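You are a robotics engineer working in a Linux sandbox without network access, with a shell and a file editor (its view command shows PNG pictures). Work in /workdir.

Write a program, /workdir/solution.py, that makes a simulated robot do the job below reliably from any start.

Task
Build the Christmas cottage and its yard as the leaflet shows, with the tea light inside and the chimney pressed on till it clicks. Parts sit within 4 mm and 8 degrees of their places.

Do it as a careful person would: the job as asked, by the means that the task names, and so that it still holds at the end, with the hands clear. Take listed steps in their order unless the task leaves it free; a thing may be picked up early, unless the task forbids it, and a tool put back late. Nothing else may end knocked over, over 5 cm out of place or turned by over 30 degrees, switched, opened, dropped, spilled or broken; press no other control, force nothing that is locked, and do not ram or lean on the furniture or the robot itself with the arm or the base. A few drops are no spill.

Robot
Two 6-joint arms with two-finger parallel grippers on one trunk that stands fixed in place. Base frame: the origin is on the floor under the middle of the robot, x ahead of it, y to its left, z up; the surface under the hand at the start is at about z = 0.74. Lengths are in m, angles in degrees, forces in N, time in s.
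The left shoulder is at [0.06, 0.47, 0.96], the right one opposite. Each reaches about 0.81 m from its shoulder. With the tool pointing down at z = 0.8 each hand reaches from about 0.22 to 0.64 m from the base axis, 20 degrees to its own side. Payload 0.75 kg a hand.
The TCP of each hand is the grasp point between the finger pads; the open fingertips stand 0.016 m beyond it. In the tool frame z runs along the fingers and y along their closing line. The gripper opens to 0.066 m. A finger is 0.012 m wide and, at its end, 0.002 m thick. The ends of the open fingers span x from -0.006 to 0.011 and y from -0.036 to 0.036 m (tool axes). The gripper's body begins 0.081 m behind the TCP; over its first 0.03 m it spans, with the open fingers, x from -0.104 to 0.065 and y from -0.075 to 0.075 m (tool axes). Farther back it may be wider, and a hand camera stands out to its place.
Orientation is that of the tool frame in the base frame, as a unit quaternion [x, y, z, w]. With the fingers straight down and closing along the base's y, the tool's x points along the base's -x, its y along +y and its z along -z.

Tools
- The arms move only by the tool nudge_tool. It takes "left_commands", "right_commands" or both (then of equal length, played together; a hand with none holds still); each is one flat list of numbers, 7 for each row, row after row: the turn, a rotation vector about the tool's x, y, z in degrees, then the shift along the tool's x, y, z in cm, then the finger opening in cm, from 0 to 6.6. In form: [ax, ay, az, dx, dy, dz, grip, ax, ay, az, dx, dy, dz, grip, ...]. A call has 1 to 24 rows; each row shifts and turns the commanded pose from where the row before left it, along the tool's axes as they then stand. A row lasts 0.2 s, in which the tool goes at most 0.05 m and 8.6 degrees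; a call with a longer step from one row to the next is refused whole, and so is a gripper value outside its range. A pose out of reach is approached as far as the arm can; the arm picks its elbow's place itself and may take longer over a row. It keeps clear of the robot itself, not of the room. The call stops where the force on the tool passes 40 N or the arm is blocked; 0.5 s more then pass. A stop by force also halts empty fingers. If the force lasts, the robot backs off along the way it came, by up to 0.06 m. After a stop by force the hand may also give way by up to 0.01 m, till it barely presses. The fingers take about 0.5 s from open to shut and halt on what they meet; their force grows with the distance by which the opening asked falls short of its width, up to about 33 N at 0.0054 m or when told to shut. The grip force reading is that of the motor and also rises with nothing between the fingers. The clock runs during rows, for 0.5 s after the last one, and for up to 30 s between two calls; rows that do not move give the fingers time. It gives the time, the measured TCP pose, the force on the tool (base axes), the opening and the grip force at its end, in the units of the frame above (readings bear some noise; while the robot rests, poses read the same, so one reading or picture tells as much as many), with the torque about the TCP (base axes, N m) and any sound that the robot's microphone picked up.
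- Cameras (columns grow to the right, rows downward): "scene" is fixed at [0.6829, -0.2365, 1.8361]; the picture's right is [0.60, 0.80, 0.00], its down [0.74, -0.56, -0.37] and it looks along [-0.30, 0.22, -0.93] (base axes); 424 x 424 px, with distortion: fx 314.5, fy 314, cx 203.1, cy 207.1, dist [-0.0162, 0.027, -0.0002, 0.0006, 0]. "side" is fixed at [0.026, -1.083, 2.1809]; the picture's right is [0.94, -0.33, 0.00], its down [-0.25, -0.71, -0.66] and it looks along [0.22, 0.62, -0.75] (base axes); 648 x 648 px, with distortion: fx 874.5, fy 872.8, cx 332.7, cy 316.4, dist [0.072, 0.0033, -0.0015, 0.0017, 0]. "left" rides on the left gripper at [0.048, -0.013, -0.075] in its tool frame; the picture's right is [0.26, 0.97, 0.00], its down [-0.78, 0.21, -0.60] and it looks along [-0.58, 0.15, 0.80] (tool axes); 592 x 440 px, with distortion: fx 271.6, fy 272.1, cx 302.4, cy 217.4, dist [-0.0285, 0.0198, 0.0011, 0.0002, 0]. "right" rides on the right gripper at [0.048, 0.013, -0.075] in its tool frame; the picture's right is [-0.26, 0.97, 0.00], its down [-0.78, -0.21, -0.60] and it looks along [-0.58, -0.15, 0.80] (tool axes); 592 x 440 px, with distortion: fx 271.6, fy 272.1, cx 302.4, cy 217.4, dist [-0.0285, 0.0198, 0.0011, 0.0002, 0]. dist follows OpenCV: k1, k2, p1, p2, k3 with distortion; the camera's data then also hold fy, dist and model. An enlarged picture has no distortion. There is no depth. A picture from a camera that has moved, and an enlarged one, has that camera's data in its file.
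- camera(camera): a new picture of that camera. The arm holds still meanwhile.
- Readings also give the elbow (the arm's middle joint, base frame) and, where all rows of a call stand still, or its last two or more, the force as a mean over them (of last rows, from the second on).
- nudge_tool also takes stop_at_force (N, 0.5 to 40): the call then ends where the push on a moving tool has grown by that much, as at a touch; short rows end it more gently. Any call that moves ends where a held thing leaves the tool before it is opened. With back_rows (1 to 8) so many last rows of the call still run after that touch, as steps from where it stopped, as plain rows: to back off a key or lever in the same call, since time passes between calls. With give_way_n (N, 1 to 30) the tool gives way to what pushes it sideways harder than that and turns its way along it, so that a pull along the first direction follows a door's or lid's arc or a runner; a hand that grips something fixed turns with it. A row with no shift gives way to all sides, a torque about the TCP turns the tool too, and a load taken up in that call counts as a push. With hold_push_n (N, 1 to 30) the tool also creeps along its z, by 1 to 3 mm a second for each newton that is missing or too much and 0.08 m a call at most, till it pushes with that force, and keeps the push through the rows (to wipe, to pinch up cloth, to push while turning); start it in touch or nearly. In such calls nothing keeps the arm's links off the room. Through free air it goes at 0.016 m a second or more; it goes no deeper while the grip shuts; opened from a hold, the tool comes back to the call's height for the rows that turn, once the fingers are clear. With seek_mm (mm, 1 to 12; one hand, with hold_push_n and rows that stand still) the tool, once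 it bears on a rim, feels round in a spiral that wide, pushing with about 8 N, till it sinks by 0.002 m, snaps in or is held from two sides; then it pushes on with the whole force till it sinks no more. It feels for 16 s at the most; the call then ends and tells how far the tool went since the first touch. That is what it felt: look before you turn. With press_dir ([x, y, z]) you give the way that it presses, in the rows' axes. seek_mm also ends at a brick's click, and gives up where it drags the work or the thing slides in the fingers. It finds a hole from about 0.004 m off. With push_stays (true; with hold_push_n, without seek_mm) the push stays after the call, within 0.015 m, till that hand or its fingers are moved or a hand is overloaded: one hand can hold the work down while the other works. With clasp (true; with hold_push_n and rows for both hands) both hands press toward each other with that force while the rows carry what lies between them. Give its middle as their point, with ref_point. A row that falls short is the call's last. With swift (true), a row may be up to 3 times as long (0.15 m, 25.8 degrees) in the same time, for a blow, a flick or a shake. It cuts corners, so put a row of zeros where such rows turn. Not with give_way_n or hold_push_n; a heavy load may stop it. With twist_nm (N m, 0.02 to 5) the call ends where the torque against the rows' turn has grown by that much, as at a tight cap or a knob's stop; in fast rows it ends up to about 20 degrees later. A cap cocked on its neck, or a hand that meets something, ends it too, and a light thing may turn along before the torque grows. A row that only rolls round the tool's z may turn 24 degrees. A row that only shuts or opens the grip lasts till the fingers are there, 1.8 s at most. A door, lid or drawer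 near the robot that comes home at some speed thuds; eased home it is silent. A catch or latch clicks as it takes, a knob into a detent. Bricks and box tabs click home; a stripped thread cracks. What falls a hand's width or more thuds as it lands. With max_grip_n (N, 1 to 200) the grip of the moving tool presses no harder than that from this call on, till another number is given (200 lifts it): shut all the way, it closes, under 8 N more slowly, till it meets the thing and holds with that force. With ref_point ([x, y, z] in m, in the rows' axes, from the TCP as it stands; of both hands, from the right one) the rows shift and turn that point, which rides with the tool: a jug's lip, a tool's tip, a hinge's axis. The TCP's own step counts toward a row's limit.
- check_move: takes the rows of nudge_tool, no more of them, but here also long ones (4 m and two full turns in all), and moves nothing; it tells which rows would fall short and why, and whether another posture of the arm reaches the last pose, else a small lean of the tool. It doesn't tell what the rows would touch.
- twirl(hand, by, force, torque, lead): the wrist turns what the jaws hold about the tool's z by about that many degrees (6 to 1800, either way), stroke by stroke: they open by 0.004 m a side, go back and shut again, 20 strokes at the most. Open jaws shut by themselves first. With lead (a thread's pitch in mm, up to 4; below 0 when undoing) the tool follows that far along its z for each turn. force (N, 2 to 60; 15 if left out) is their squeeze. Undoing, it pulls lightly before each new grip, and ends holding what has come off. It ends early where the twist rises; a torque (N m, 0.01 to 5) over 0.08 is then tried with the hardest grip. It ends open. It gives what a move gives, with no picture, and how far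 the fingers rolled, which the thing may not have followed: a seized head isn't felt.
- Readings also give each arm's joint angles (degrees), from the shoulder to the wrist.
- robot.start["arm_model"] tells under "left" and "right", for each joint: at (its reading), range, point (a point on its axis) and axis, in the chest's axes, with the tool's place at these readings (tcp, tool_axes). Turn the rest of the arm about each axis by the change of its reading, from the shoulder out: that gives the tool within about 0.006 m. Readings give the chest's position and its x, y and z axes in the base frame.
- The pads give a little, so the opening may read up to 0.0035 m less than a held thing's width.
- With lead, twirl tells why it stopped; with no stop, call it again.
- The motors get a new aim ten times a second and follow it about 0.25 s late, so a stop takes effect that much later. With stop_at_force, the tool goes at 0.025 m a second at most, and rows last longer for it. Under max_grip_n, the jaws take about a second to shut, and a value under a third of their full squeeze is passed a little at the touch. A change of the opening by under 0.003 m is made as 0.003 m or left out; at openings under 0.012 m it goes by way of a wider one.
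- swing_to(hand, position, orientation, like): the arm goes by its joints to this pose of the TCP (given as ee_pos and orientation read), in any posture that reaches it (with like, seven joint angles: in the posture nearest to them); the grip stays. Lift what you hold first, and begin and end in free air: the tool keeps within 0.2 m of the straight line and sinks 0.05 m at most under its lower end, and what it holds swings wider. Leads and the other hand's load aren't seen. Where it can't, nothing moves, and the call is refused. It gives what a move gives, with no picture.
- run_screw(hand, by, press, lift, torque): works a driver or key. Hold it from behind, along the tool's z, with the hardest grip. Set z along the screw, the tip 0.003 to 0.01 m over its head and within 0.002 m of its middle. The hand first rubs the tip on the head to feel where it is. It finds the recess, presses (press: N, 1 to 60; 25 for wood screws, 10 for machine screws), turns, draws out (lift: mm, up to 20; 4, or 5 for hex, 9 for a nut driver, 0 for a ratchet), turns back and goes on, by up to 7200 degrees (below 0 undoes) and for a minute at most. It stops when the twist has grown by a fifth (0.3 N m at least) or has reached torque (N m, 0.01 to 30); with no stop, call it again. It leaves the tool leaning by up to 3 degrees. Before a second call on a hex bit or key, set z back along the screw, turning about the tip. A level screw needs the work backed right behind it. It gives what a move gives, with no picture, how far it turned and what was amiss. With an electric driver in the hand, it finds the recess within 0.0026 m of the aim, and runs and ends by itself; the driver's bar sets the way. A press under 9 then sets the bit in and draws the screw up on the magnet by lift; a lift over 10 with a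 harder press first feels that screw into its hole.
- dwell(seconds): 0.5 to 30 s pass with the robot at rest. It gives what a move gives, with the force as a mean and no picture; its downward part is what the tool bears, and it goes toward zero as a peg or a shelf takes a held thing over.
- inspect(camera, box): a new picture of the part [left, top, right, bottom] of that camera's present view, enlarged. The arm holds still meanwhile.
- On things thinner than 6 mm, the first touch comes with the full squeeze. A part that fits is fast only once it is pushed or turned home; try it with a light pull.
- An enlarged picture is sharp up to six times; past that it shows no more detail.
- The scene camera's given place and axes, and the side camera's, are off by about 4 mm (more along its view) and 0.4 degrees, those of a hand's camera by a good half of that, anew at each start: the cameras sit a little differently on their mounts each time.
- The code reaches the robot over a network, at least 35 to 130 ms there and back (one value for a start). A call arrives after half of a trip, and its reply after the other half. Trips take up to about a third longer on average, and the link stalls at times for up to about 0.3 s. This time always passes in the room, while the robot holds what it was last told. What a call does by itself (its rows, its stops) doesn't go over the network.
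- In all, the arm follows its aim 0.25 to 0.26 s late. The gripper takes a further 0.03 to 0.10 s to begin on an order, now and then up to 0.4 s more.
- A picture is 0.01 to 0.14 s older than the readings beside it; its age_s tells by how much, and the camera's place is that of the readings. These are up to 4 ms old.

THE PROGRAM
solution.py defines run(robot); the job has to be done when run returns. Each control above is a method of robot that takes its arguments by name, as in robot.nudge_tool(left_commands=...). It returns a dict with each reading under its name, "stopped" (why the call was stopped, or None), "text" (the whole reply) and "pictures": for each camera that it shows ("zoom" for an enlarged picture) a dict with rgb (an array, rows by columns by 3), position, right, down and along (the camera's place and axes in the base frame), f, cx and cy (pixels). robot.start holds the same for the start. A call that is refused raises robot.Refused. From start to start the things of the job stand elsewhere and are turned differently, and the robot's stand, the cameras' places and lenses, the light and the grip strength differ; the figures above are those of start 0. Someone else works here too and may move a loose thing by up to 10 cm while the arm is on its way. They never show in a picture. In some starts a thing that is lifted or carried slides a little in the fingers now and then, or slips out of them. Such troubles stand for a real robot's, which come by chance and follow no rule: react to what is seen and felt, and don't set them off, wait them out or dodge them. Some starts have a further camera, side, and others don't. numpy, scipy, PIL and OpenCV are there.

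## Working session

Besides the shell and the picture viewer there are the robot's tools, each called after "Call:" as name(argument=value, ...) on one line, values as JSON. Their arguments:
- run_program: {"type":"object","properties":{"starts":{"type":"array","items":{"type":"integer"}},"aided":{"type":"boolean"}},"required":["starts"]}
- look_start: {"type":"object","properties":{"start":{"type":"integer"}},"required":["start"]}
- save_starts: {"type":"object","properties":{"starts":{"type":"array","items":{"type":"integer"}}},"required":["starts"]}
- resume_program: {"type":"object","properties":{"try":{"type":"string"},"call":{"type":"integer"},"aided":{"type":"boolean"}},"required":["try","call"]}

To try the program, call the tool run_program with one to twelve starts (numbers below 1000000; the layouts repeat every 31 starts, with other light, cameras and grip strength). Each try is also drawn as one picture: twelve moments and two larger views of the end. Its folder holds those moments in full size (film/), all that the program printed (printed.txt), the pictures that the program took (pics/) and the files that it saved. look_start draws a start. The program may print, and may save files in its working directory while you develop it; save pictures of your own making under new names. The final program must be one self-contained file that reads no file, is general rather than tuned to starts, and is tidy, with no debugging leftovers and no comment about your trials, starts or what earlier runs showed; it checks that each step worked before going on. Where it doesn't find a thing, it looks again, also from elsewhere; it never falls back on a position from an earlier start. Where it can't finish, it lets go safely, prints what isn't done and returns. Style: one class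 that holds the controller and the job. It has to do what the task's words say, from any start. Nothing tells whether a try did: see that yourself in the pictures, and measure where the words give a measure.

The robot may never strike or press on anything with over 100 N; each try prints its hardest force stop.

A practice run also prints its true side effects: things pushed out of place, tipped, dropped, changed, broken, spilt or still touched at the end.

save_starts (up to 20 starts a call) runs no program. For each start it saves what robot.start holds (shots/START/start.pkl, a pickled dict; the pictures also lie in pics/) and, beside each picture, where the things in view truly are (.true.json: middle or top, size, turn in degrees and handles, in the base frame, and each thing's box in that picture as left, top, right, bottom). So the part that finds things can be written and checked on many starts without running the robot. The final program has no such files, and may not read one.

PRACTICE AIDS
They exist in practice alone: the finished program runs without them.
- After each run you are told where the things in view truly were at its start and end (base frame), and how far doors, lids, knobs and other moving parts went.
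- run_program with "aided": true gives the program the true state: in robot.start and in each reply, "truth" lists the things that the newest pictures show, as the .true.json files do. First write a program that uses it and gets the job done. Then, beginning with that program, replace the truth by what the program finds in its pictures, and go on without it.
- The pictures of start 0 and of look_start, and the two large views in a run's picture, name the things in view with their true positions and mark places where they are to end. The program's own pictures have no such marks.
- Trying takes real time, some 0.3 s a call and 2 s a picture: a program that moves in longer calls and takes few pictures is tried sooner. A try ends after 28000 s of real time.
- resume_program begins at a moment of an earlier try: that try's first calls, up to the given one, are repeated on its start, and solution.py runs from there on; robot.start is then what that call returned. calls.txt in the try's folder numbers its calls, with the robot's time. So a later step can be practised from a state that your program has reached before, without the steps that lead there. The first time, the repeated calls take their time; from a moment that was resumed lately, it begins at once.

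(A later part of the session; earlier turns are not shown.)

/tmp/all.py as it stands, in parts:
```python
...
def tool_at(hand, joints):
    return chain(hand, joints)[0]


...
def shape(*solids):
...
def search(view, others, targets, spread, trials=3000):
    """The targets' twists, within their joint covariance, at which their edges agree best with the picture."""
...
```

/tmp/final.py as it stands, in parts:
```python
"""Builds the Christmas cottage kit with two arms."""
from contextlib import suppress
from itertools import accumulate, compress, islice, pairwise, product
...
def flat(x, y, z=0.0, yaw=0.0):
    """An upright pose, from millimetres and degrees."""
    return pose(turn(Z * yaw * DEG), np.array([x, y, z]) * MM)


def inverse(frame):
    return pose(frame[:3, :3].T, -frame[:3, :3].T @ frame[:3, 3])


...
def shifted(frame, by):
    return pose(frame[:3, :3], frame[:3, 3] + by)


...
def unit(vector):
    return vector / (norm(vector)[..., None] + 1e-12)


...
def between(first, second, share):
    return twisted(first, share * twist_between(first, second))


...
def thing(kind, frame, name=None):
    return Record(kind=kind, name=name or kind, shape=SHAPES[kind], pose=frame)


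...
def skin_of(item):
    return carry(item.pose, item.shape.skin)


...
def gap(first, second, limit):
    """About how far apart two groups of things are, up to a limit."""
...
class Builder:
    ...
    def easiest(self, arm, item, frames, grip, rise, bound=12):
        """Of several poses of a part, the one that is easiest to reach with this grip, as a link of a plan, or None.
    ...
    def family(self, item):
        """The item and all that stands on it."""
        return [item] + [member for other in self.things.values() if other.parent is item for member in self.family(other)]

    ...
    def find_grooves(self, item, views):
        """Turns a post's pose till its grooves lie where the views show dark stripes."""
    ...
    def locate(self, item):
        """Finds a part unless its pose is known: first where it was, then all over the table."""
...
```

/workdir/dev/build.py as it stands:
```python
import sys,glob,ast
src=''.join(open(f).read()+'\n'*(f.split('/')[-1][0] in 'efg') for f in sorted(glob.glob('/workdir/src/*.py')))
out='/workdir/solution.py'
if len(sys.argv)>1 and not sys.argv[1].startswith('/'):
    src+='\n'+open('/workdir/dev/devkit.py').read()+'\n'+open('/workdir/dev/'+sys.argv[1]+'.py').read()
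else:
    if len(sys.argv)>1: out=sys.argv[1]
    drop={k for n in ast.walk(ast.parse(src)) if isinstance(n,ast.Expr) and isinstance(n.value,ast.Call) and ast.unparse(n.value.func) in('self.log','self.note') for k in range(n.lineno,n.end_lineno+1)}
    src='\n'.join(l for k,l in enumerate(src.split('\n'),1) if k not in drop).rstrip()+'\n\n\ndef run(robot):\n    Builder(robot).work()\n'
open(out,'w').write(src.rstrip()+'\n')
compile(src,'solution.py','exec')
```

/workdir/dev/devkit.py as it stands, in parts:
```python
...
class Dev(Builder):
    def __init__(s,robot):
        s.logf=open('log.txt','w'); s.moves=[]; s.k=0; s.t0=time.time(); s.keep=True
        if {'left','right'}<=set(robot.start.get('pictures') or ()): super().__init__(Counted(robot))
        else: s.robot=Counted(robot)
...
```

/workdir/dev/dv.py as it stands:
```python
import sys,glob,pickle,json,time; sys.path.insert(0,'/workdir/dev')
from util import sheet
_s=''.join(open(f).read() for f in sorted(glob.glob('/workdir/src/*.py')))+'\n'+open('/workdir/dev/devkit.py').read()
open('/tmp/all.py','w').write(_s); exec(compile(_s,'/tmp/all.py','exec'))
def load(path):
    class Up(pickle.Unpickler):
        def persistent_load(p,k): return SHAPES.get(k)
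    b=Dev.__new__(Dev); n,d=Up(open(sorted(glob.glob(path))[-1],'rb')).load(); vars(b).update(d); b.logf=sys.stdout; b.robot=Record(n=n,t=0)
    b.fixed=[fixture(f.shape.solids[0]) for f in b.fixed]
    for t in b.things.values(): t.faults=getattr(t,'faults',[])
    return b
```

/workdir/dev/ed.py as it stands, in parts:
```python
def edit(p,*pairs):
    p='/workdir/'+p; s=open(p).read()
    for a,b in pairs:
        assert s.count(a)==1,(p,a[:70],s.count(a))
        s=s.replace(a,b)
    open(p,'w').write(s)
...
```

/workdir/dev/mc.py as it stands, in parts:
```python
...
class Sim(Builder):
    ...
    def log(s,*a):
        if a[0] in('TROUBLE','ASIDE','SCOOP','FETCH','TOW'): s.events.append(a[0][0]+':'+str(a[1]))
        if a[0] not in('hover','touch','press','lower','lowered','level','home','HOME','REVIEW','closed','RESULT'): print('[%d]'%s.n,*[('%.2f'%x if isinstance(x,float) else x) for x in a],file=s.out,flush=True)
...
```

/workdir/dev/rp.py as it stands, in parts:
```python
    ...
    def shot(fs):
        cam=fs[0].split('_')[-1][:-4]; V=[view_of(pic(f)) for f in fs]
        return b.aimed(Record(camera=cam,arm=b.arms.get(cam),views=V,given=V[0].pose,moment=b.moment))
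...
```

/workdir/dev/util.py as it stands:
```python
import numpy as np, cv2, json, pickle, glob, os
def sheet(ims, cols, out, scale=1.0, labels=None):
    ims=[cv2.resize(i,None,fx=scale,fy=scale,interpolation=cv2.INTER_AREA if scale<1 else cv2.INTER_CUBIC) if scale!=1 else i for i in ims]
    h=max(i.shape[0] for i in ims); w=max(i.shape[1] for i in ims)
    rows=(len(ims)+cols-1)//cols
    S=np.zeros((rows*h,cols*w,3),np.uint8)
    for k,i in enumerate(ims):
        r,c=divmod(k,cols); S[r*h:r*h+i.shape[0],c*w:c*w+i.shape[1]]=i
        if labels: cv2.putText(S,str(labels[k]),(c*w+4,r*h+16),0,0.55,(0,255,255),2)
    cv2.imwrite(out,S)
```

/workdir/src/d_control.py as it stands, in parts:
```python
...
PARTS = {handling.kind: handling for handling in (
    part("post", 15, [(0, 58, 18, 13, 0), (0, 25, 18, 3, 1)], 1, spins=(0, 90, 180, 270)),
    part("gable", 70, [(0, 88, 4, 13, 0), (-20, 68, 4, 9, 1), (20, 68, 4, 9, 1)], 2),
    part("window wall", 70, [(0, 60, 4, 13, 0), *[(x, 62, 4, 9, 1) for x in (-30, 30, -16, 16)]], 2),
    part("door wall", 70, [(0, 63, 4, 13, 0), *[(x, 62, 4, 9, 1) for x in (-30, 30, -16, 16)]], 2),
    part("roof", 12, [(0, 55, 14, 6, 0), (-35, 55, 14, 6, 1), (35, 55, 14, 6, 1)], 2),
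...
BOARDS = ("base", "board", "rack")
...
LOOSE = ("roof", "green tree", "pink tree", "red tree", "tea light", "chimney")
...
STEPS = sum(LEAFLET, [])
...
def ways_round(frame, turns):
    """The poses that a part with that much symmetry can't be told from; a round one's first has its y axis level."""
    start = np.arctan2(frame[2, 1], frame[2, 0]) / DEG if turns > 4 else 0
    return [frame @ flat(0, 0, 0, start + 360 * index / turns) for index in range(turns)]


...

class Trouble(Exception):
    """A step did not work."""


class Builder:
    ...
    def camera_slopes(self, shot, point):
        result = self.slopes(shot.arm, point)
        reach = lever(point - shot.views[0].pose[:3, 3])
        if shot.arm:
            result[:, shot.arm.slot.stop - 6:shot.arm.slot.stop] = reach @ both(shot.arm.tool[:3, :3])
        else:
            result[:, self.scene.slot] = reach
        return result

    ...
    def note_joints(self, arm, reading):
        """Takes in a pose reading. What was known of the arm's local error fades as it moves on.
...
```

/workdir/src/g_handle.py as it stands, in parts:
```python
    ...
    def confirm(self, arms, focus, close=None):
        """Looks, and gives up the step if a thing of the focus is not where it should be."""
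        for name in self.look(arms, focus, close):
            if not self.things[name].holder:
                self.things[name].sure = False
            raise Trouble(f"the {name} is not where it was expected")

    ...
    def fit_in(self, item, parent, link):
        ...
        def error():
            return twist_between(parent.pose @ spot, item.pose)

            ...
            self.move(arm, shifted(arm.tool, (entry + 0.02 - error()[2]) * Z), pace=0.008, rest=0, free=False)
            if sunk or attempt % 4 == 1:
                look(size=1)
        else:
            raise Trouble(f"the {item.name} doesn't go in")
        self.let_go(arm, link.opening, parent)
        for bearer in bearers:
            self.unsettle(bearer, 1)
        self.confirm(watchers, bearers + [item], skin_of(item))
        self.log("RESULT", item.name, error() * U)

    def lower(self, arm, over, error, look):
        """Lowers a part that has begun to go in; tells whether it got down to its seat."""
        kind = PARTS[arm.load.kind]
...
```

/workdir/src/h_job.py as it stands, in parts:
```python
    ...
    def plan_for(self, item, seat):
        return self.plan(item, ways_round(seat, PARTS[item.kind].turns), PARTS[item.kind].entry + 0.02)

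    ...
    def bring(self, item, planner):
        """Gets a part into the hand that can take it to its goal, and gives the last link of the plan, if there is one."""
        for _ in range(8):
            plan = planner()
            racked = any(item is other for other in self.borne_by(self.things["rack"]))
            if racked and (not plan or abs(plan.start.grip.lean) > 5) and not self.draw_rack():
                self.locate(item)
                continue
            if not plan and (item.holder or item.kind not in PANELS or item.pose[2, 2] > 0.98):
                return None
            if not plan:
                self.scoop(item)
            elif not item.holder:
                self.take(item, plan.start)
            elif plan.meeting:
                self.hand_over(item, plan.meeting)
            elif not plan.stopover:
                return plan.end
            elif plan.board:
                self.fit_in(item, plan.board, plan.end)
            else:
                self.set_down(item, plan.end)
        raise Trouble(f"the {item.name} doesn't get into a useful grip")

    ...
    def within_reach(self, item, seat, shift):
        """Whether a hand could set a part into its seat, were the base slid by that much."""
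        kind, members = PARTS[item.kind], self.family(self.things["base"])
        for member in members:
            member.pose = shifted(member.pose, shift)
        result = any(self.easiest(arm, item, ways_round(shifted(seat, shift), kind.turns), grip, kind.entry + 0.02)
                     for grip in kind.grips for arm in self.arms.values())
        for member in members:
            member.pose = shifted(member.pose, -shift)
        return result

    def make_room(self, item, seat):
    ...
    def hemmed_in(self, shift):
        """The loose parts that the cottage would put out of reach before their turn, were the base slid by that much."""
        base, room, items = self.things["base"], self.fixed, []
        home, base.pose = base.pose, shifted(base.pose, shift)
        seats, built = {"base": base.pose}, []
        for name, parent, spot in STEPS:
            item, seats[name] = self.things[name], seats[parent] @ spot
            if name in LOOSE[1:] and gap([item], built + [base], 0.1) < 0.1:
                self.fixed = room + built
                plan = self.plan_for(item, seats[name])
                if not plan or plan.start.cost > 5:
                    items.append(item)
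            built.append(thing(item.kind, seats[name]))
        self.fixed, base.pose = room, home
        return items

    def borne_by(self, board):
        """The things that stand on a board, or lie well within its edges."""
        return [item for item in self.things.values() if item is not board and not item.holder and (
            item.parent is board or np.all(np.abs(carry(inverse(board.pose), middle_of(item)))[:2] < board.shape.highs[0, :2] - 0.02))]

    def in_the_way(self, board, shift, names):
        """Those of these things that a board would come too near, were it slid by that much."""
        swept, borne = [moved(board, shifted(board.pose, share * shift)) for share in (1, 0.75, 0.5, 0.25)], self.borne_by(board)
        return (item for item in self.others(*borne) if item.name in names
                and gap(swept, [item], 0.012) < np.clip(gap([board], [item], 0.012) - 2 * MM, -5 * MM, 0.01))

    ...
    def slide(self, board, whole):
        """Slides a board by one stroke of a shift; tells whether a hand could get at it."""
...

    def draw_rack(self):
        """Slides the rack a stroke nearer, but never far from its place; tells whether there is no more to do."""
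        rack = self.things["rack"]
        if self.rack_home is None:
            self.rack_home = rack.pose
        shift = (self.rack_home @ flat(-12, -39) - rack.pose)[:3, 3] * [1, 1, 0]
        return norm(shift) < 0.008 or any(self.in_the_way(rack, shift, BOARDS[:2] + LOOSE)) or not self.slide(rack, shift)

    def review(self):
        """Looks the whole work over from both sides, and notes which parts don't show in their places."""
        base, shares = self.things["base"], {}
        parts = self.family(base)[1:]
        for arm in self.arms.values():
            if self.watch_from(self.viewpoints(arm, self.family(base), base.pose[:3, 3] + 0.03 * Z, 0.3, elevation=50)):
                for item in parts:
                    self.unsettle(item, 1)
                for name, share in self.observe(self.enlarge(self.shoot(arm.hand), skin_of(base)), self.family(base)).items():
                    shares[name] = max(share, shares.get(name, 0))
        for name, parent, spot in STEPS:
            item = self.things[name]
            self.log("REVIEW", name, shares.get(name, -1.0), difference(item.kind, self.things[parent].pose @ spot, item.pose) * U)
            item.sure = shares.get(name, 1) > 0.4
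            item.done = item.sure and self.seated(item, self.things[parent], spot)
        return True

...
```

```bash
cd /workdir; head -20 src/a_geom.py; cat > /tmp/e2.py <<'E'
import sys; sys.path.insert(0,'/workdir/dev')
from ed import *
edit('src/d_control.py',('''        if shot.arm:
            self.note_joints(shot.arm, view.pose @ inverse(shot.arm.lens))
''','''        if shot.arm:
            shot.arm.view = view
            self.note_joints(shot.arm, view.pose @ inverse(shot.arm.lens))
'''))
edit('src/g_handle.py',('''        self.confirm(watchers, bearers + [item], skin_of(item))
        self.log("RESULT", item.name, error() * U)
''','''        self.confirm(watchers, bearers + [item], skin_of(item))
        if item.kind == "post":
            self.find_grooves(item, [watcher.view for watcher in watchers])
        self.log("RESULT", item.name, error() * U, *self.notes)
'''))
edit('src/h_job.py',('''        for _ in range(8):
            plan = planner()
            racked = any(item is other for other in self.borne_by(self.things["rack"]))
            if racked and (not plan or abs(plan.start.grip.lean) > 5) and not self.draw_rack():
                self.locate(item)
''','''        def sound(plan):
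            return plan and abs(plan.start.grip.lean) <= 5

        for _ in range(8):
            plan = planner()
            racked = any(item is other for other in self.borne_by(self.things["rack"]))
            if racked and not sound(plan) and self.draw_rack(lambda: sound(planner())):
                self.locate(item)
'''),('''        kind, members = PARTS[item.kind], self.family(self.things["base"])
        for member in members:
            member.pose = shifted(member.pose, shift)
        result = any(self.easiest(arm, item, ways_round(shifted(seat, shift), kind.turns), grip, kind.entry + 0.02)
                     for grip in kind.grips for arm in self.arms.values())
        for member in members:
            member.pose = shifted(member.pose, -shift)
        return result
''','''        kind = PARTS[item.kind]
        with supposing(self.family(self.things["base"]), shift):
            return any(self.easiest(arm, item, ways_round(shifted(seat, shift), kind.turns), grip, kind.entry + 0.02)
                       for grip in kind.grips for arm in self.arms.values())
'''),('''        home, base.pose = base.pose, shifted(base.pose, shift)
        seats, built = {"base": base.pose}, []
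        for name, parent, spot in STEPS:
            item, seats[name] = self.things[name], seats[parent] @ spot
            if name in LOOSE[1:] and gap([item], built + [base], 0.1) < 0.1:
                self.fixed = room + built
                plan = self.plan_for(item, seats[name])
                if not plan or plan.start.cost > 5:
                    items.append(item)
            built.append(thing(item.kind, seats[name]))
        self.fixed, base.pose = room, home
''','''        seats, built = {"base": shifted(base.pose, shift)}, []
        with supposing([base], shift):
            for name, parent, spot in STEPS:
                item, seats[name] = self.things[name], seats[parent] @ spot
                if name in LOOSE[1:] and gap([item], built + [base], 0.1) < 0.1:
                    self.fixed = room + built
                    plan = self.plan_for(item, seats[name])
                    if not plan or plan.start.cost > 5:
                        items.append(item)
                built.append(thing(item.kind, seats[name]))
        self.fixed = room
'''))
between('src/h_job.py','    def draw_rack','    def review','''    def draw_rack(self, useful):
        """Slides the rack a stroke nearer, but never far from its place, if that would be useful; tells whether it did."""
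        rack = self.things["rack"]
        if self.rack_home is None:
            self.rack_home = rack.pose
        shift = (self.rack_home @ flat(-12, -39) - rack.pose)[:3, 3] * [1, 1, 0]
        if shift[0] > -0.008 or any(self.in_the_way(rack, shift, BOARDS[:2] + LOOSE)):
            return False
        with supposing([rack] + self.borne_by(rack), shift + 0.015 * unit(shift)):
            worthwhile = useful()
        return worthwhile and self.slide(rack, shift)

''')
edit('src/d_control.py',('''class Trouble(Exception):''','''@contextmanager
def supposing(items, shift):
    """For a while, some things are thought to be shifted."""
    frames = [item.pose for item in items]
    for item in items:
        item.pose = shifted(item.pose, shift)
    yield
    for item, frame in zip(items, frames):
        item.pose = frame


class Trouble(Exception):'''))
edit('src/a_geom.py',('from contextlib import suppress','from contextlib import contextmanager, suppress'))
edit('dev/devkit.py',("s.logf=open('log.txt','w');","s.logf=open('log.txt','w'); s.notes=[];"))
E
python /tmp/e2.py; python dev/build.py /tmp/final.py; grep -n "def review" -B3 src/h_job.py; cat dev/mc.py | head -70
```

```text
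"""Builds the Christmas cottage kit with two arms."""
from contextlib import suppress
from itertools import accumulate, compress, islice, pairwise, product
from types import SimpleNamespace as Record

import cv2
import numpy as np
from scipy import linalg, ndimage
from scipy.spatial import ConvexHull
from scipy.spatial.transform import Rotation

MM = 0.001
DEG = np.pi / 180
X, Y, Z = np.eye(3)


# ---------------------------------------------------------------- poses

def turn(vector):
    """The rotation matrix of a rotation vector."""
287-            worthwhile = useful()
288-        return worthwhile and self.slide(rack, shift)
289-
290:    def review(self):
# plan-level Monte Carlo: python mc.py FROM TO [STEP]  (seed<31 = recorded layout)
from dv import *
L=pickle.load(open('/workdir/dev/lay.pkl','rb'))
REF=load('/workdir/runs/033_start24/cp_survey*')
def room(near,right,left,leaf):
    top=740
    return [fixture(box("table",(near,1200),(right,left),(top-30,top))),fixture(box("snow",(0,1200),(left+18,left+100),(top-30,top+600),False)),BENCH,
            fixture(box("hand",(near-100,1200),(right-600,right-20),(top-30,top),False)),fixture(box("hand",(near-100,1200),(right-600,right-130),(top,top+120),False)),fixture(solid('hand',leaf,False))]
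class Sim(Builder):
    def __init__(s,seed,out=None):
        s.out=out or open('/tmp/mc/%d.txt'%seed,'w'); s.seed=seed; s.r=np.random.default_rng(seed); s.n=0; s.events=[]
        s.robot=Record(Refused=KeyError); s.spread=np.zeros((0,0)); s.things={}; s.fixed=[]; s.arms={}; s.moment=0; s.clicked=False
        for hand in SIDE:
            a=s.arms[hand]=Record(hand=hand,slot=s.allot(ARM_SPREAD),error=np.zeros(24),grip=WIDE,opening=WIDE,load=None,lens=REF.arms[hand].lens,synced=True)
            a.error[:6]=s.r.normal(size=6)*np.array([.7,.7,.7,2,2,2])*DEG; a.aim=a.joints=joints_for(hand,s.rest_pose(a))
        s.scene=Record(slot=s.allot(spread_of(6,.4)),error=np.zeros(6)); s.refresh()
    def log(s,*a):
        if a[0] in('TROUBLE','ASIDE','SCOOP','FETCH','TOW'): s.events.append(a[0][0]+':'+str(a[1]))
        if a[0] not in('hover','touch','press','lower','lowered','level','home','HOME','REVIEW','closed','RESULT'): print('[%d]'%s.n,*[('%.2f'%x if isinstance(x,float) else x) for x in a],file=s.out,flush=True)
    def note(s,t): pass
    def plan(s,item,*a,**k):
        t=time.process_time(); p=super().plan(item,*a,**k); tl=lambda g:'%d/r%d'%(np.degrees(np.arctan2(-g.pose[2,0],-g.pose[2,2])),g.rank)
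        if p and not hasattr(p,'end'): s.log('PLAN',item.name,'%.1fs'%(time.process_time()-t),'makeshift',p.start.arm.hand,tl(p.start.grip),'lean',p.start.grip.lean,float(p.start.cost)); return p
        s.log('PLAN',item.name,'%.1fs'%(time.process_time()-t),*(('start',p.start.arm.hand,tl(p.start.grip),float(p.start.cost),'end',p.end.arm.hand,tl(p.end.grip),float(p.end.cost),'meet %s %.1f'%(tl(p.meeting.grip),p.meeting.cost) if p.meeting else 'STOP %s'%(p.end.frame[:3,3]*1e3).round() if p.stopover else '','= %.1f'%p.cost) if p else ('none',)))
        return p
    def rest(s,kind,R,xy,sink=0):
        F=s.things['board'].pose@pose(R,np.r_[xy,0]*MM); P=carry(F,SHAPES[kind].skin)
        return shifted(F,Z*((ground(s.supports(),P)-P[:,2]).max()-sink))
    def draw(s,name):
        r=s.r; side=r.choice([90,0,-90,180],p=[.42,.36,.12,.1] if 'tree' in name else [.25,.25,.3,.2]); half=140 if side%180 else 135
        edge=lambda out:(turn(Z*side*DEG)@[half+out,r.uniform(-130,140),0])[:2]; tip=lambda yaw,t:turn(Z*yaw*DEG)@turn(Y*t*DEG); u=r.random(); on=r.uniform(-125,125,2)
        if 'tree' in name:
            if u<.38: return s.things['board'].pose@flat(*BOARD_HOLES[name])
            if u<.68: return s.rest(name,np.eye(3),edge(r.uniform(12,17)))
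            return s.rest(name,tip(side+r.normal()*7,{'g':101,'r':104,'p':106}[name[0]]),edge(r.uniform(48,70)))
        if name=='tea light':
            if u<.62: return s.rest(name,np.eye(3),on)
            if u<.86: return s.rest(name,tip(side,r.uniform(34,42)),edge(r.uniform(8,13)))
            return s.rest(name,tip(r.uniform(0,360),r.choice([90,135])),edge(r.uniform(25,65)))
        if u<.55: return s.rest(name,tip(r.uniform(0,360),85.5),on)
        if u<.8: return s.rest(name,tip(r.uniform(0,360),85.5),edge(r.uniform(15,70)))
        if u<.95: return s.rest(name,tip(0,r.choice([0,180,180])),edge(r.uniform(15,25)))
        return s.rest(name,tip(side+r.normal()*20,128),edge(2))
    def survey(s):
        r=s.r
        for name in BOARDS+LOOSE:
            item=s.add(name,name,NOWHERE,SEATED); item.sure=name in BOARDS
            for member,kind,place in STOCK.get(name,()): s.add(member,kind,NOWHERE@flat(*place),SEATED,item)
        T=s.things
        if s.seed<31:
            l=L[s.seed]; t=l['fixed'][0]/MM; s.fixed=room(t[:,0].min(),t[:,1].min(),t[:,1].max(),l['fixed'][-1]/MM)
            for n in BOARDS+LOOSE: s.relocate(T[n],l['poses'][n],SEATED)
        else:
            near=r.choice([225,273,323,370],p=[.12,.4,.38,.1]); yo=r.choice([0,50,100,-50],p=[.62,.15,.15,.08]); l=L[r.choice(sorted(L))]; t=l['fixed'][0]/MM
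            s.fixed=room(near,yo-578,yo+612,l['fixed'][-1]/MM+[near-t[:,0].min(),yo+612-t[:,1].max(),0])
            while True:
                s.relocate(T['board'],flat(near+r.uniform(168,238),yo+r.uniform(-328,-272),758,-89+r.normal()*5),SEATED)
                s.relocate(T['rack'],flat(near+r.uniform(170,240),yo+r.uniform(312,362),758,-93+r.normal()*7),SEATED)
                s.relocate(T['base'],flat(near+r.uniform(170,255),yo+r.uniform(-20,50),760,r.choice([-90,0,90,180],p=[.55,.2,.1,.15])+r.normal()*8),SEATED)
                if gap([T['base']],[T['board'],T['rack']],.015)>=.015: break
            while True:
                T['roof'].pose=T['rack'].pose@flat(r.uniform(35,100),r.uniform(57,113),0,r.choice([0,90])+r.normal()*20)
                if gap([T['roof']],s.family(T['rack'])[1:],.01)>=.01: break
            for n in LOOSE[1:]:
                while True:
                    T[n].pose=s.draw(n); P=skin_of(T[n]); g=ground(s.supports(),P)
                    if gap([T[n]],s.others(T[n],T['board'],s.fixed[0]),.006)>=.006 and P[:,0].min()>near*MM+.01 and (np.ptp(g)<MM or .5<abs(T[n].pose[2,2])<.9): break
        s.log('LAYOUT near %.0f'%(s.fixed[0].shape.solids[0].low[0]*1e3),*['%s %s/%.0f;'%(n,(middle_of(T[n])[:2]*1e3).round(),np.degrees(np.arccos(T[n].pose[2,2].clip(-1,1)) if n in LOOSE[1:] else yaw_of(T[n].pose))) for n in BOARDS+LOOSE])
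        s.mover=s.seed>=31 and r.random()<.25 or s.seed==19
        s.outlook(1); s.rack_home=None
```

```bash
cd /workdir; for s in 0 2 4 6 9 11 13 22; do echo == $s; grep -E "(gable .|wall) (slipped|True|False)|SCOOP|missed the (gable|door|window)|finger gets|GAVE UP|RESULT (gable|door|window)|closed (gable|door|window).* 10.00" runs/042_start$s/log.txt | sed 's/ [0-9.]*\/[0-9.-]*\/[0-9.]*//g' | cut -c1-100 | uniq -f2 | awk '/slipped/{p=1} p{print} /RESULT|GAVE UP/{p=0}' | head -16; done; grep -h "slipped" runs/0{29,30,31,32,33,38,40,41}_*/log.txt | cut -c1-80 | head -30
```

```text
== 0
[897 1322s] TROUBLE the gable 2 slipped out of the fingers
[907 1338s] PIN#209 gable 2 False [453.31 233.7  794.1 ] tilt 1
[923 1368s] PIN#215 gable 2 True [416.03 144.52 763.29] tilt 89
[923 1368s] SCOOP left 8.10 [ 6.66  0.   -7.  ] [ 0.54 -0.23 -0.81] [-0.06 -0.08  0.99]
[931 1391s] closed gable 2 8.30 10.00 [-0.09 -0.    0.22  0.   -0.03 -0.  ]
[932 1393s] TROUBLE the gable 2 slipped out of the fingers
[941 1404s] PIN#219 gable 2 True [434.76 128.48 763.16] tilt 90
[941 1404s] TROUBLE no finger gets under the gable 2
[941 1404s] GAVE UP gable 2 no finger gets under the gable 2
[953 1429s] TROUBLE the window wall slipped out of the fingers
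[962 1440s] PIN#223 window wall False [403.98 170.86 775.  ] tilt 0
[978 1464s] PIN#229 window wall True [329.2  287.58 753.77] tilt 71
[978 1464s] TROUBLE no finger gets under the window wall
[978 1464s] GAVE UP window wall no finger gets under the window wall
== 2
[505 833s] TROUBLE the gable 2 slipped out of the fingers
[514 844s] PIN#148 gable 2 False [518.5  336.02 794.1 ] tilt 0
[530 871s] PIN#154 gable 2 True [576.95 513.65 757.62] tilt 107
[530 871s] SCOOP left 5.50 [39.2   0.   50.95] [ 0.42 -0.18 -0.89] [0.16 0.33 0.93]
[539 896s] closed gable 2 18.10 10.00 [-1.07 -0.    0.25  0.   -0.17 -0.  ]
[540 899s] TROUBLE the fingers missed the gable 2
[550 914s] PIN#158 gable 2 True [581.3  513.87 757.27] tilt 106
[550 914s] SCOOP left 5.61 [39.2   0.   50.95] [ 0.43 -0.16 -0.89] [0.15 0.32 0.93]
[558 934s] closed gable 2 18.80 10.00 [-0.65 -0.   -0.83  0.   -0.18  0.  ]
[559 936s] TROUBLE the fingers missed the gable 2
[569 948s] PIN#162 gable 2 True [586.04 514.45 756.72] tilt 106
[569 948s] SCOOP left 5.80 [39.2   0.   50.95] [ 0.44 -0.13 -0.89] [0.13 0.31 0.94]
[577 967s] closed gable 2 18.30 10.00 [-0.55  0.   -0.19 -0.   -0.03 -0.  ]
[578 970s] TROUBLE the fingers missed the gable 2
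[588 982s] PIN#166 gable 2 True [590.9  514.78 756.06] tilt 105
[588 982s] SCOOP left 5.97 [39.2   0.   50.95] [ 0.45 -0.11 -0.89] [0.12 0.31 0.94]
== 4
== 6
[845 1245s] TROUBLE the gable 2 slipped out of the fingers
[854 1260s] PIN#179 gable 2 False [536.54 288.11 794.07] tilt 2
[871 1289s] PIN#185 gable 2 True [552.5  495.3  742.33] tilt 90
[871 1289s] TROUBLE no finger gets under the gable 2
[871 1289s] GAVE UP gable 2 no finger gets under the gable 2
[923 1369s] TROUBLE the door wall slipped out of the fingers
[933 1386s] PIN#200 door wall True [394.63 271.89 774.69] tilt 89
[946 1414s] SCOOP left 1.44 [55.  0. 38.] [ 0.24  0.83 -0.5 ] [ 0.05 -0.01  1.  ]
[956 1454s] closed door wall 7.00 10.00 [ 0.02 -0.   -0.69 -0.   -0.31  0.  ]
[1016 1543s] RESULT door wall [ 0.2  -0.16  0.27  0.17  0.31 -0.18]
== 9
[430 766s] TROUBLE the gable 2 slipped out of the fingers
[440 784s] PIN#125 gable 2 True [444.11 389.24 774.29] tilt 90
[493 874s] SCOOP left 2.75 [ 17.95   0.   103.04] [-0.52 -0.48 -0.71] [ 0. -0. -1.]
[502 896s] closed gable 2 0.00 10.00 [ 0.48  0.    0.3   0.   -0.04 -0.  ]
[503 897s] TROUBLE the fingers missed the gable 2
[516 923s] PIN#137 gable 2 True [384.65 378.2  774.13] tilt 89
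[577 1003s] SCOOP left 3.05 [-13.12   0.   106.82] [-0.45 -0.53 -0.72] [-0.01 -0.01  1.  ]
[595 1048s] PIN#152 gable 2 True [389.34 381.01 774.59] tilt 82
[609 1080s] SCOOP left 5.05 [39.2   0.   26.05] [ 0.46  0.08 -0.88] [ 0.22 -0.15  0.97]
[620 1106s] closed gable 2 15.50 10.00 [-1.38  0.   -0.42 -0.   -0.13 -0.  ]
[676 1183s] RESULT gable 2 [ 0.34  0.66  0.14  0.   -0.2   0.11]
[938 1550s] TROUBLE the door wall slipped out of the fingers
[947 1562s] PIN#255 door wall False [350.83 373.78 775.  ] tilt 1
[963 1586s] PIN#261 door wall True [275.1  281.39 762.11] tilt 89
[963 1586s] TROUBLE no finger gets under the door wall
[963 1586s] GAVE UP door wall no finger gets under the door wall
== 11
[339 568s] TROUBLE the gable 1 slipped out of the fingers
[349 584s] PIN#97 gable 1 False [495.7  391.52 794.09] tilt 1
[367 620s] PIN#103 gable 1 False [506.24 383.9  800.68] tilt 141
[393 671s] PIN#112 gable 1 False [506.3  425.3  783.51] tilt 65
[410 700s] PIN#118 gable 1 False [510.83 385.34 812.12] tilt 0
[428 733s] PIN#124 gable 1 False [548.27 352.05 761.73] tilt 90
[457 778s] PIN#136 gable 1 False [503.5  390.35 820.36] tilt 25
[474 809s] PIN#142 gable 1 False [506.38 376.77 800.38] tilt 132
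[490 834s] PIN#148 gable 1 False [527.22 411.95 771.21] tilt 84
[506 858s] PIN#154 gable 1 False [525.46 379.57 812.09] tilt 0
[544 918s] PIN#169 gable 1 False [504.41 380.37 804.87] tilt 149
[562 954s] PIN#175 gable 1 False [505.2  405.65 800.93] tilt 142
[578 981s] PIN#181 gable 1 False [489.05 395.56 762.92] tilt 89
[595 1010s] PIN#187 gable 1 False [535.59 381.57 798.82] tilt 115
[612 1040s] PIN#193 gable 1 False [507.91 383.47 803.75] tilt 42
[645 1100s] PIN#205 gable 1 False [501.62 394.93 810.76] tilt 166
== 13
[364 638s] TROUBLE the gable 1 slipped out of the fingers
[373 653s] PIN#104 gable 1 True [482.92 195.67 761.75] tilt 111
[373 653s] SCOOP left 6.14 [ 6.66  0.   -7.  ] [ 0.17 -0.24 -0.96] [ 0.17  0.36 -0.92]
[382 671s] closed gable 1 0.00 10.00 [ 1.48  0.    0.41 -0.    0.1  -0.  ]
[383 672s] TROUBLE the fingers missed the gable 1
[393 691s] PIN#108 gable 1 True [491.32 173.23 752.4 ] tilt 101
[393 691s] TROUBLE no finger gets under the gable 1
[393 691s] GAVE UP gable 1 no finger gets under the gable 1
[446 772s] TROUBLE the window wall slipped out of the fingers
[455 784s] PIN#123 window wall True [431.79 222.39 771.5 ] tilt 91
[455 784s] SCOOP left 2.86 [-55.    0.   48.5] [-0.13 -0.64 -0.76] [ 0.02  0.17 -0.99]
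[462 800s] closed window wall 11.00 10.00 [-1.   -0.   -0.76  0.   -0.26  0.  ]
[523 895s] RESULT window wall [0.25 1.07 0.2  0.01 0.03 0.04]
== 22
[403 714s] TROUBLE the gable 1 slipped out of the fingers
[413 731s] PIN#120 gable 1 True [567.67 381.93 768.31] tilt 91
[127 235s] TROUBLE the post 2 slipped out of the fingers
[320 536s] TROUBLE the gable 1 slipped out of the fingers
[522 834s] TROUBLE the door wall slipped out of the fingers
[837 1342s] TROUBLE the red tree slipped out of the fingers
[1082 1753s] TROUBLE the lamp slipped out of the fingers
[1202 1950s] TROUBLE the fence 2 slipped out of the fingers
[134 229s] TROUBLE the post 2 slipped out of the fingers
[469 788s] TROUBLE the door wall slipped out of the fingers
[715 1154s] TROUBLE the red tree slipped out of the fingers
[772 1253s] TROUBLE the snowman slipped out of the fingers
[920 1516s] TROUBLE the fence 1 slipped out of the fingers
[91 176s] TROUBLE the post 1 slipped out of the fingers
[258 435s] TROUBLE the tea light slipped out of the fingers
[337 572s] TROUBLE the gable 1 slipped out of the fingers
[796 1181s] TROUBLE the window wall slipped out of the fingers
[1337 1995s] TROUBLE the green tree slipped out of the fingers
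[1608 2505s] TROUBLE the fence 1 slipped out of the fingers
[155 245s] TROUBLE the post 3 slipped out of the fingers
[321 552s] TROUBLE the gable 2 slipped out of the fingers
[341 582s] TROUBLE the window wall slipped out of the fingers
[467 766s] TROUBLE the chimney slipped out of the fingers
[576 953s] TROUBLE the pink tree slipped out of the fingers
[984 1675s] TROUBLE the fence 2 slipped out of the fingers
[123 230s] TROUBLE the post 2 slipped out of the fingers
[277 497s] TROUBLE the tea light slipped out of the fingers
[395 755s] TROUBLE the gable 1 slipped out of the fingers
[749 1246s] TROUBLE the gable 2 slipped out of the fingers
[129 232s] TROUBLE the post 2 slipped out of the fingers
[312 534s] TROUBLE the tea light slipped out of the fingers
[377 662s] TROUBLE the gable 1 slipped out of the fingers
```

```bash
cd /workdir; for f in runs/0{2[0-9],3[0-9],40,41}_*/log.txt; do if ! grep -q "NOT held" $f; then grep -H "slipped" $f | cut -c6-90; fi; done; echo; grep -l "ALL DONE\|GAVE UP" runs/0{2[0-9],3[0-9],40,41}_*/log.txt | while read f; do grep -q "NOT held" $f || echo $f; done | wc -l; python - <<'E'
import json,glob
f=sorted(glob.glob('/workdir/shots/0/pics/*scene*.true.json')+glob.glob('/workdir/shots/0/*scene*.true.json')+glob.glob('/workdir/pics/*scene*.true.json'))[0]
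d=json.load(open(f)); t=d['things'] if isinstance(d,dict) else d
for x in t:
    if 'gable' in str(x.get('name')) or 'wall' in str(x.get('name')): print(x)
E
```

```text
023_start1/log.txt:[939 1640s] TROUBLE the roof slipped out of the fingers
023_start1/log.txt:[1503 2552s] TROUBLE the pink tree slipped out of the fingers
023_start5/log.txt:[588 930s] TROUBLE the chimney slipped out of the fingers
025_start0/log.txt:[768 1153s] TROUBLE the pink tree slipped out of the fingers
025_start3/log.txt:[690 1099s] TROUBLE the pink tree slipped out of the fingers
025_start7/log.txt:[565 1010s] TROUBLE the pink tree slipped out of the fingers
025_start7/log.txt:[585 1068s] TROUBLE the pink tree slipped out of the fingers
025_start7/log.txt:[606 1126s] TROUBLE the pink tree slipped out of the fingers
025_start7/log.txt:[750 1390s] TROUBLE the pink tree slipped out of the fingers
025_start7/log.txt:[752 1393s] GAVE UP pink tree the pink tree slipped out of the fin
026_start7/log.txt:[36 79s] TROUBLE the pink tree slipped out of the fingers 45.1 45.
028_start37/log.txt:[473 745s] TROUBLE the roof slipped out of the fingers
028_start7/log.txt:[437 732s] TROUBLE the door wall slipped out of the fingers
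030_start19/log.txt:[723 1200s] TROUBLE the pink tree slipped out of the fingers
033_start28/log.txt:[609 1024s] TROUBLE the green tree slipped out of the fingers
034_start60/log.txt:    raise Trouble(f"the {item.name} slipped out of the fingers")
034_start60/log.txt:<run_path>.Trouble: the gable 2 slipped out of the fingers
034_start91/log.txt:    raise Trouble(f"the {item.name} slipped out of the fingers")
034_start91/log.txt:<run_path>.Trouble: the gable 2 slipped out of the fingers
040_start76/log.txt:[542 907s] TROUBLE the chimney slipped out of the fingers
041_start107/log.txt:[525 890s] TROUBLE the roof slipped out of the fingers
041_start72/log.txt:[679 1138s] TROUBLE the red tree slipped out of the fingers

62
{'name': 'door wall', 'centre': [0.411, 0.417, 0.793], 'size': [0.096, 0.007, 0.07], 'yaw': -78.0, 'tilt': 0, 'foot_top_z': [0.758, 0.828], 'box': [286, 147, 305, 173]}
{'name': 'window wall', 'centre': [0.438, 0.29, 0.793], 'size': [0.096, 0.004, 0.07], 'yaw': -78.0, 'tilt': 0, 'foot_top_z': [0.758, 0.828], 'box': [265, 170, 285, 196]}
{'name': 'gable wall', 'centre': [0.466, 0.449, 0.812], 'size': [0.064, 0.004, 0.108], 'yaw': -78.0, 'tilt': 0, 'foot_top_z': [0.758, 0.866], 'box': [304, 154, 321, 176]}
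{'name': 'gable wall', 'centre': [0.539, 0.465, 0.812], 'size': [0.064, 0.004, 0.108], 'yaw': -78.0, 'tilt': 0, 'foot_top_z': [0.758, 0.866], 'box': [320, 166, 338, 188]}
```

```bash
cd /workdir; dev/lr 040 76 505 560 160 | grep -v "see#" | head -20; cat > dev/t104.py <<'E'
from dv import *
# share of carrying time (rows) with the load near or beyond the table's near edge, and heights
tot=np.zeros(4); H=[]
for d in sorted(glob.glob('/workdir/runs/04[01]_*')+glob.glob('/workdir/runs/038_*')):
    b=load(d+'/cp_end*'); near=b.fixed[0].shape.solids[0].low[0]
    import re
    held={}
    ev=[(int(l[1:].split()[0]),l) for l in open(d+'/log.txt') if l.startswith('[') and re.search(r'\] (closed|RESULT|TROUBLE|=====)',l)]
    cur=None; t=np.zeros(4); loaded={'left':False,'right':False}
    for hand,before,aims,aim,j,o,st,n in b.moves:
        if not aims: loaded[hand]='max_grip_n' in o; continue
        if loaded[hand]:
            for a in aims:
                p=tool_at(hand,a)[:3,3]; t+=[1,p[0]<near,p[0]<near+.05,p[0]<near+.1]; H.append(p[2])
    tot+=t; print(d[-11:],round(near*1e3),t.astype(int))
print(tot/tot[0],np.percentile(H,[10,50,75,90]))
E
cd dev; python t104.py
```

```text
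[513 845s] hover [-0.2   0.37 14.28 -0.18 -0.22 -0.21]
[514 846s] touch [ 0.1  -0.02 10.57 -0.02 -0.07 -0.21]
[515 848s] press [-0.14  0.05  5.8   0.22 -0.04  0.09] 4
[516 849s] lower -2.00 [ 0.34 -0.21 -0.22 -0.12 -0.17 -0.02]
[518 849s] lowered [-0.17 -0.48 -0.35 -0.02  0.17  0.18]
[524 853s] RESULT roof [-0.27  0.06 -0.22  0.06  0.28  0.03]
[524 853s] ===== chimney 1188s real
[524 853s] PLAN chimney 3.1s start right 90/r0 3.44 end right 90/r0 1.15  = 9.2
[530 876s] AGAIN 4.41 [27.62 63.48 35.21 -4.8  86.15 86.41]
[535 880s] closed chimney 18.80 21.00 [ 0.85 -0.    0.68  0.    0.11 -0.  ]
[537 884s] PLAN chimney 0.0s start right 90/r0 0.00 end right 90/r0 1.05  = 5.6
[542 907s]   reply ['heard: thud', 'stopped in row 19 (right hand): the held thing left the tool; the commanded pose is now the measured one'] [-0.6, 0.9, -0.3]
[542 907s] TROUBLE the chimney slipped out of the fingers
[544 910s]   doubt
[556 938s] PIN#154 chimney False [334.93  35.41 755.45] tilt 0 0.26/0.04/0.00 0.35/0.04/0.00
38_start112 270 [1397   28  172  463]
38_start122 370 [1463   52  300  581]
038_start38 270 [1371   11  140  438]
038_start45 275 [779   0 127 483]
038_start48 326 [1174   48  272  618]
038_start51 320 [1420   92  259  561]
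038_start56 325 [1310   75  228  554]
038_start58 320 [1447  147  451  775]
040_start62 270 [1234    0  131  422]
040_start63 220 [1484    0   16  286]
040_start64 275 [1404   19  135  497]
040_start65 275 [1472   52  128  415]
040_start66 270 [1262   27  118  324]
040_start67 270 [1449   47  196  491]
040_start68 275 [1223   31  170  407]
040_start76 270 [1689   13  426  942]
41_start107 275 [1487   31  259  693]
041_start70 220 [1578    0   66  320]
041_start71 270 [1497   62  163  431]
041_start72 270 [1660   58  225  513]
041_start73 325 [1483  181  470  841]
041_start74 320 [1371   51  211  525]
041_start75 270 [1309   29  110  292]
041_start77 275 [1457   27  181  557]
[1.   0.03 0.15 0.37] [0.82 0.92 0.98 1.02]
```

```bash
cd /workdir; tar czf bak/ctx17a.tgz src dev/*.py; cat src/a_geom.py | sed -n 18,143p
```

```text
def turn(vector):
    """The rotation matrix of a rotation vector."""
    return cv2.Rodrigues(np.asarray(vector, float))[0]


def turn_of(matrix):
    """The rotation vector of a rotation matrix."""
    return Rotation.from_matrix(matrix).as_rotvec()


def pose(rotation=None, position=(0, 0, 0)):
    result = np.eye(4)
    if rotation is not None:
        result[:3, :3] = rotation
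    result[:3, 3] = position
    return result


def flat(x, y, z=0.0, yaw=0.0):
    """An upright pose, from millimetres and degrees."""
    return pose(turn(Z * yaw * DEG), np.array([x, y, z]) * MM)


def inverse(frame):
    return pose(frame[:3, :3].T, -frame[:3, :3].T @ frame[:3, 3])


def carry(frame, points):
    return np.asarray(points) @ frame[:3, :3].T + frame[:3, 3]


def shifted(frame, by):
    return pose(frame[:3, :3], frame[:3, 3] + by)


def twisted(frame, twist):
    """The frame shifted by twist[:3] and turned about its own origin by twist[3:]."""
    return pose(turn(twist[3:]) @ frame[:3, :3], frame[:3, 3] + twist[:3])


def twist_between(first, second):
    return np.r_[second[:3, 3] - first[:3, 3], turn_of(second[:3, :3] @ first[:3, :3].T)]


def norm(vector):
    return np.linalg.norm(vector, axis=-1)


def unit(vector):
    return vector / (norm(vector)[..., None] + 1e-12)


def tip_over(first, second):
    """The shortest rotation that takes one direction into another."""
    axis = np.cross(first, second)
    return turn(unit(axis) * np.arctan2(norm(axis), first @ second))


def lever(offset):
    """The matrix that refers a twist to a point which lies at this offset."""
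    result = np.eye(6)
    result[:3, 3:] = np.cross(np.eye(3), offset).T
    return result


def both(rotation):
    """The matrix that turns both halves of a twist."""
    return np.kron(np.eye(2), rotation)


def between(first, second, share):
    return twisted(first, share * twist_between(first, second))


def yaw_of(frame):
    return np.arctan2(frame[1, 0], frame[0, 0])


# ---------------------------------------------------------------- the arms' kinematics

SIDE = {"left": 1, "right": -1}
UPPER_ARM = np.array([0.05955, 0, 0.3])
FOREARM, HAND = 0.3, 0.1997
JOINT_LOW = np.array([-169, -98, 26, -120, 12, -169]) * DEG   # short of the stops, and of a straight elbow or wrist
JOINT_HIGH = np.array([169, 68.5, 172, 120, 120, 169]) * DEG
DOWN = np.diag([-1.0, 1.0, -1.0])


def shoulder(hand):
    return np.array([0.06, 0.47 * SIDE[hand], 0.96])


def chain(hand, joints):
    """The tool's pose, and each joint's point and axis."""
    upward = -SIDE[hand] * Z
    rotation, position, points, axes = np.eye(3), shoulder(hand), [], []
    for angle, axis, link in zip(joints, (upward, Y, Y, upward, Y, upward),
                                 (0 * Z, UPPER_ARM, FOREARM * Z, 0 * Z, 0 * Z, HAND * Z)):
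        points.append(position)
        axes.append(rotation @ axis)
        rotation = rotation @ turn(axis * angle)
        position = position + rotation @ link
    return pose(rotation, position), np.array(points), np.array(axes)


def tool_at(hand, joints):
    return chain(hand, joints)[0]


def joints_for(hand, tool):
    """The elbow-up joint angles for a tool pose, or None where it is too far."""
    sign, upper = -SIDE[hand], norm(UPPER_ARM)
    wrist = tool[:3, 3] - HAND * tool[:3, 2] - shoulder(hand)
    cosine = (wrist @ wrist - upper ** 2 - FOREARM ** 2) / (2 * upper * FOREARM)
    if abs(cosine) > 1:
        return None
    bend, crank = np.arccos(cosine), np.arctan2(UPPER_ARM[0], UPPER_ARM[2])
    waist = np.arctan2(wrist[1], wrist[0])
    lift = (np.arctan2(norm(wrist[:2]), wrist[2]) - crank
            - np.arctan2(FOREARM * np.sin(bend), upper + FOREARM * cosine))
    rest = (turn(Z * waist) @ turn(Y * (lift + bend + crank))).T @ tool[:3, :3]
    return np.array([sign * waist, lift, bend + crank, sign * np.arctan2(rest[1, 2], rest[0, 2]),
                     np.arccos(np.clip(rest[2, 2], -1, 1)), sign * np.arctan2(rest[2, 1], -rest[2, 0])])
```

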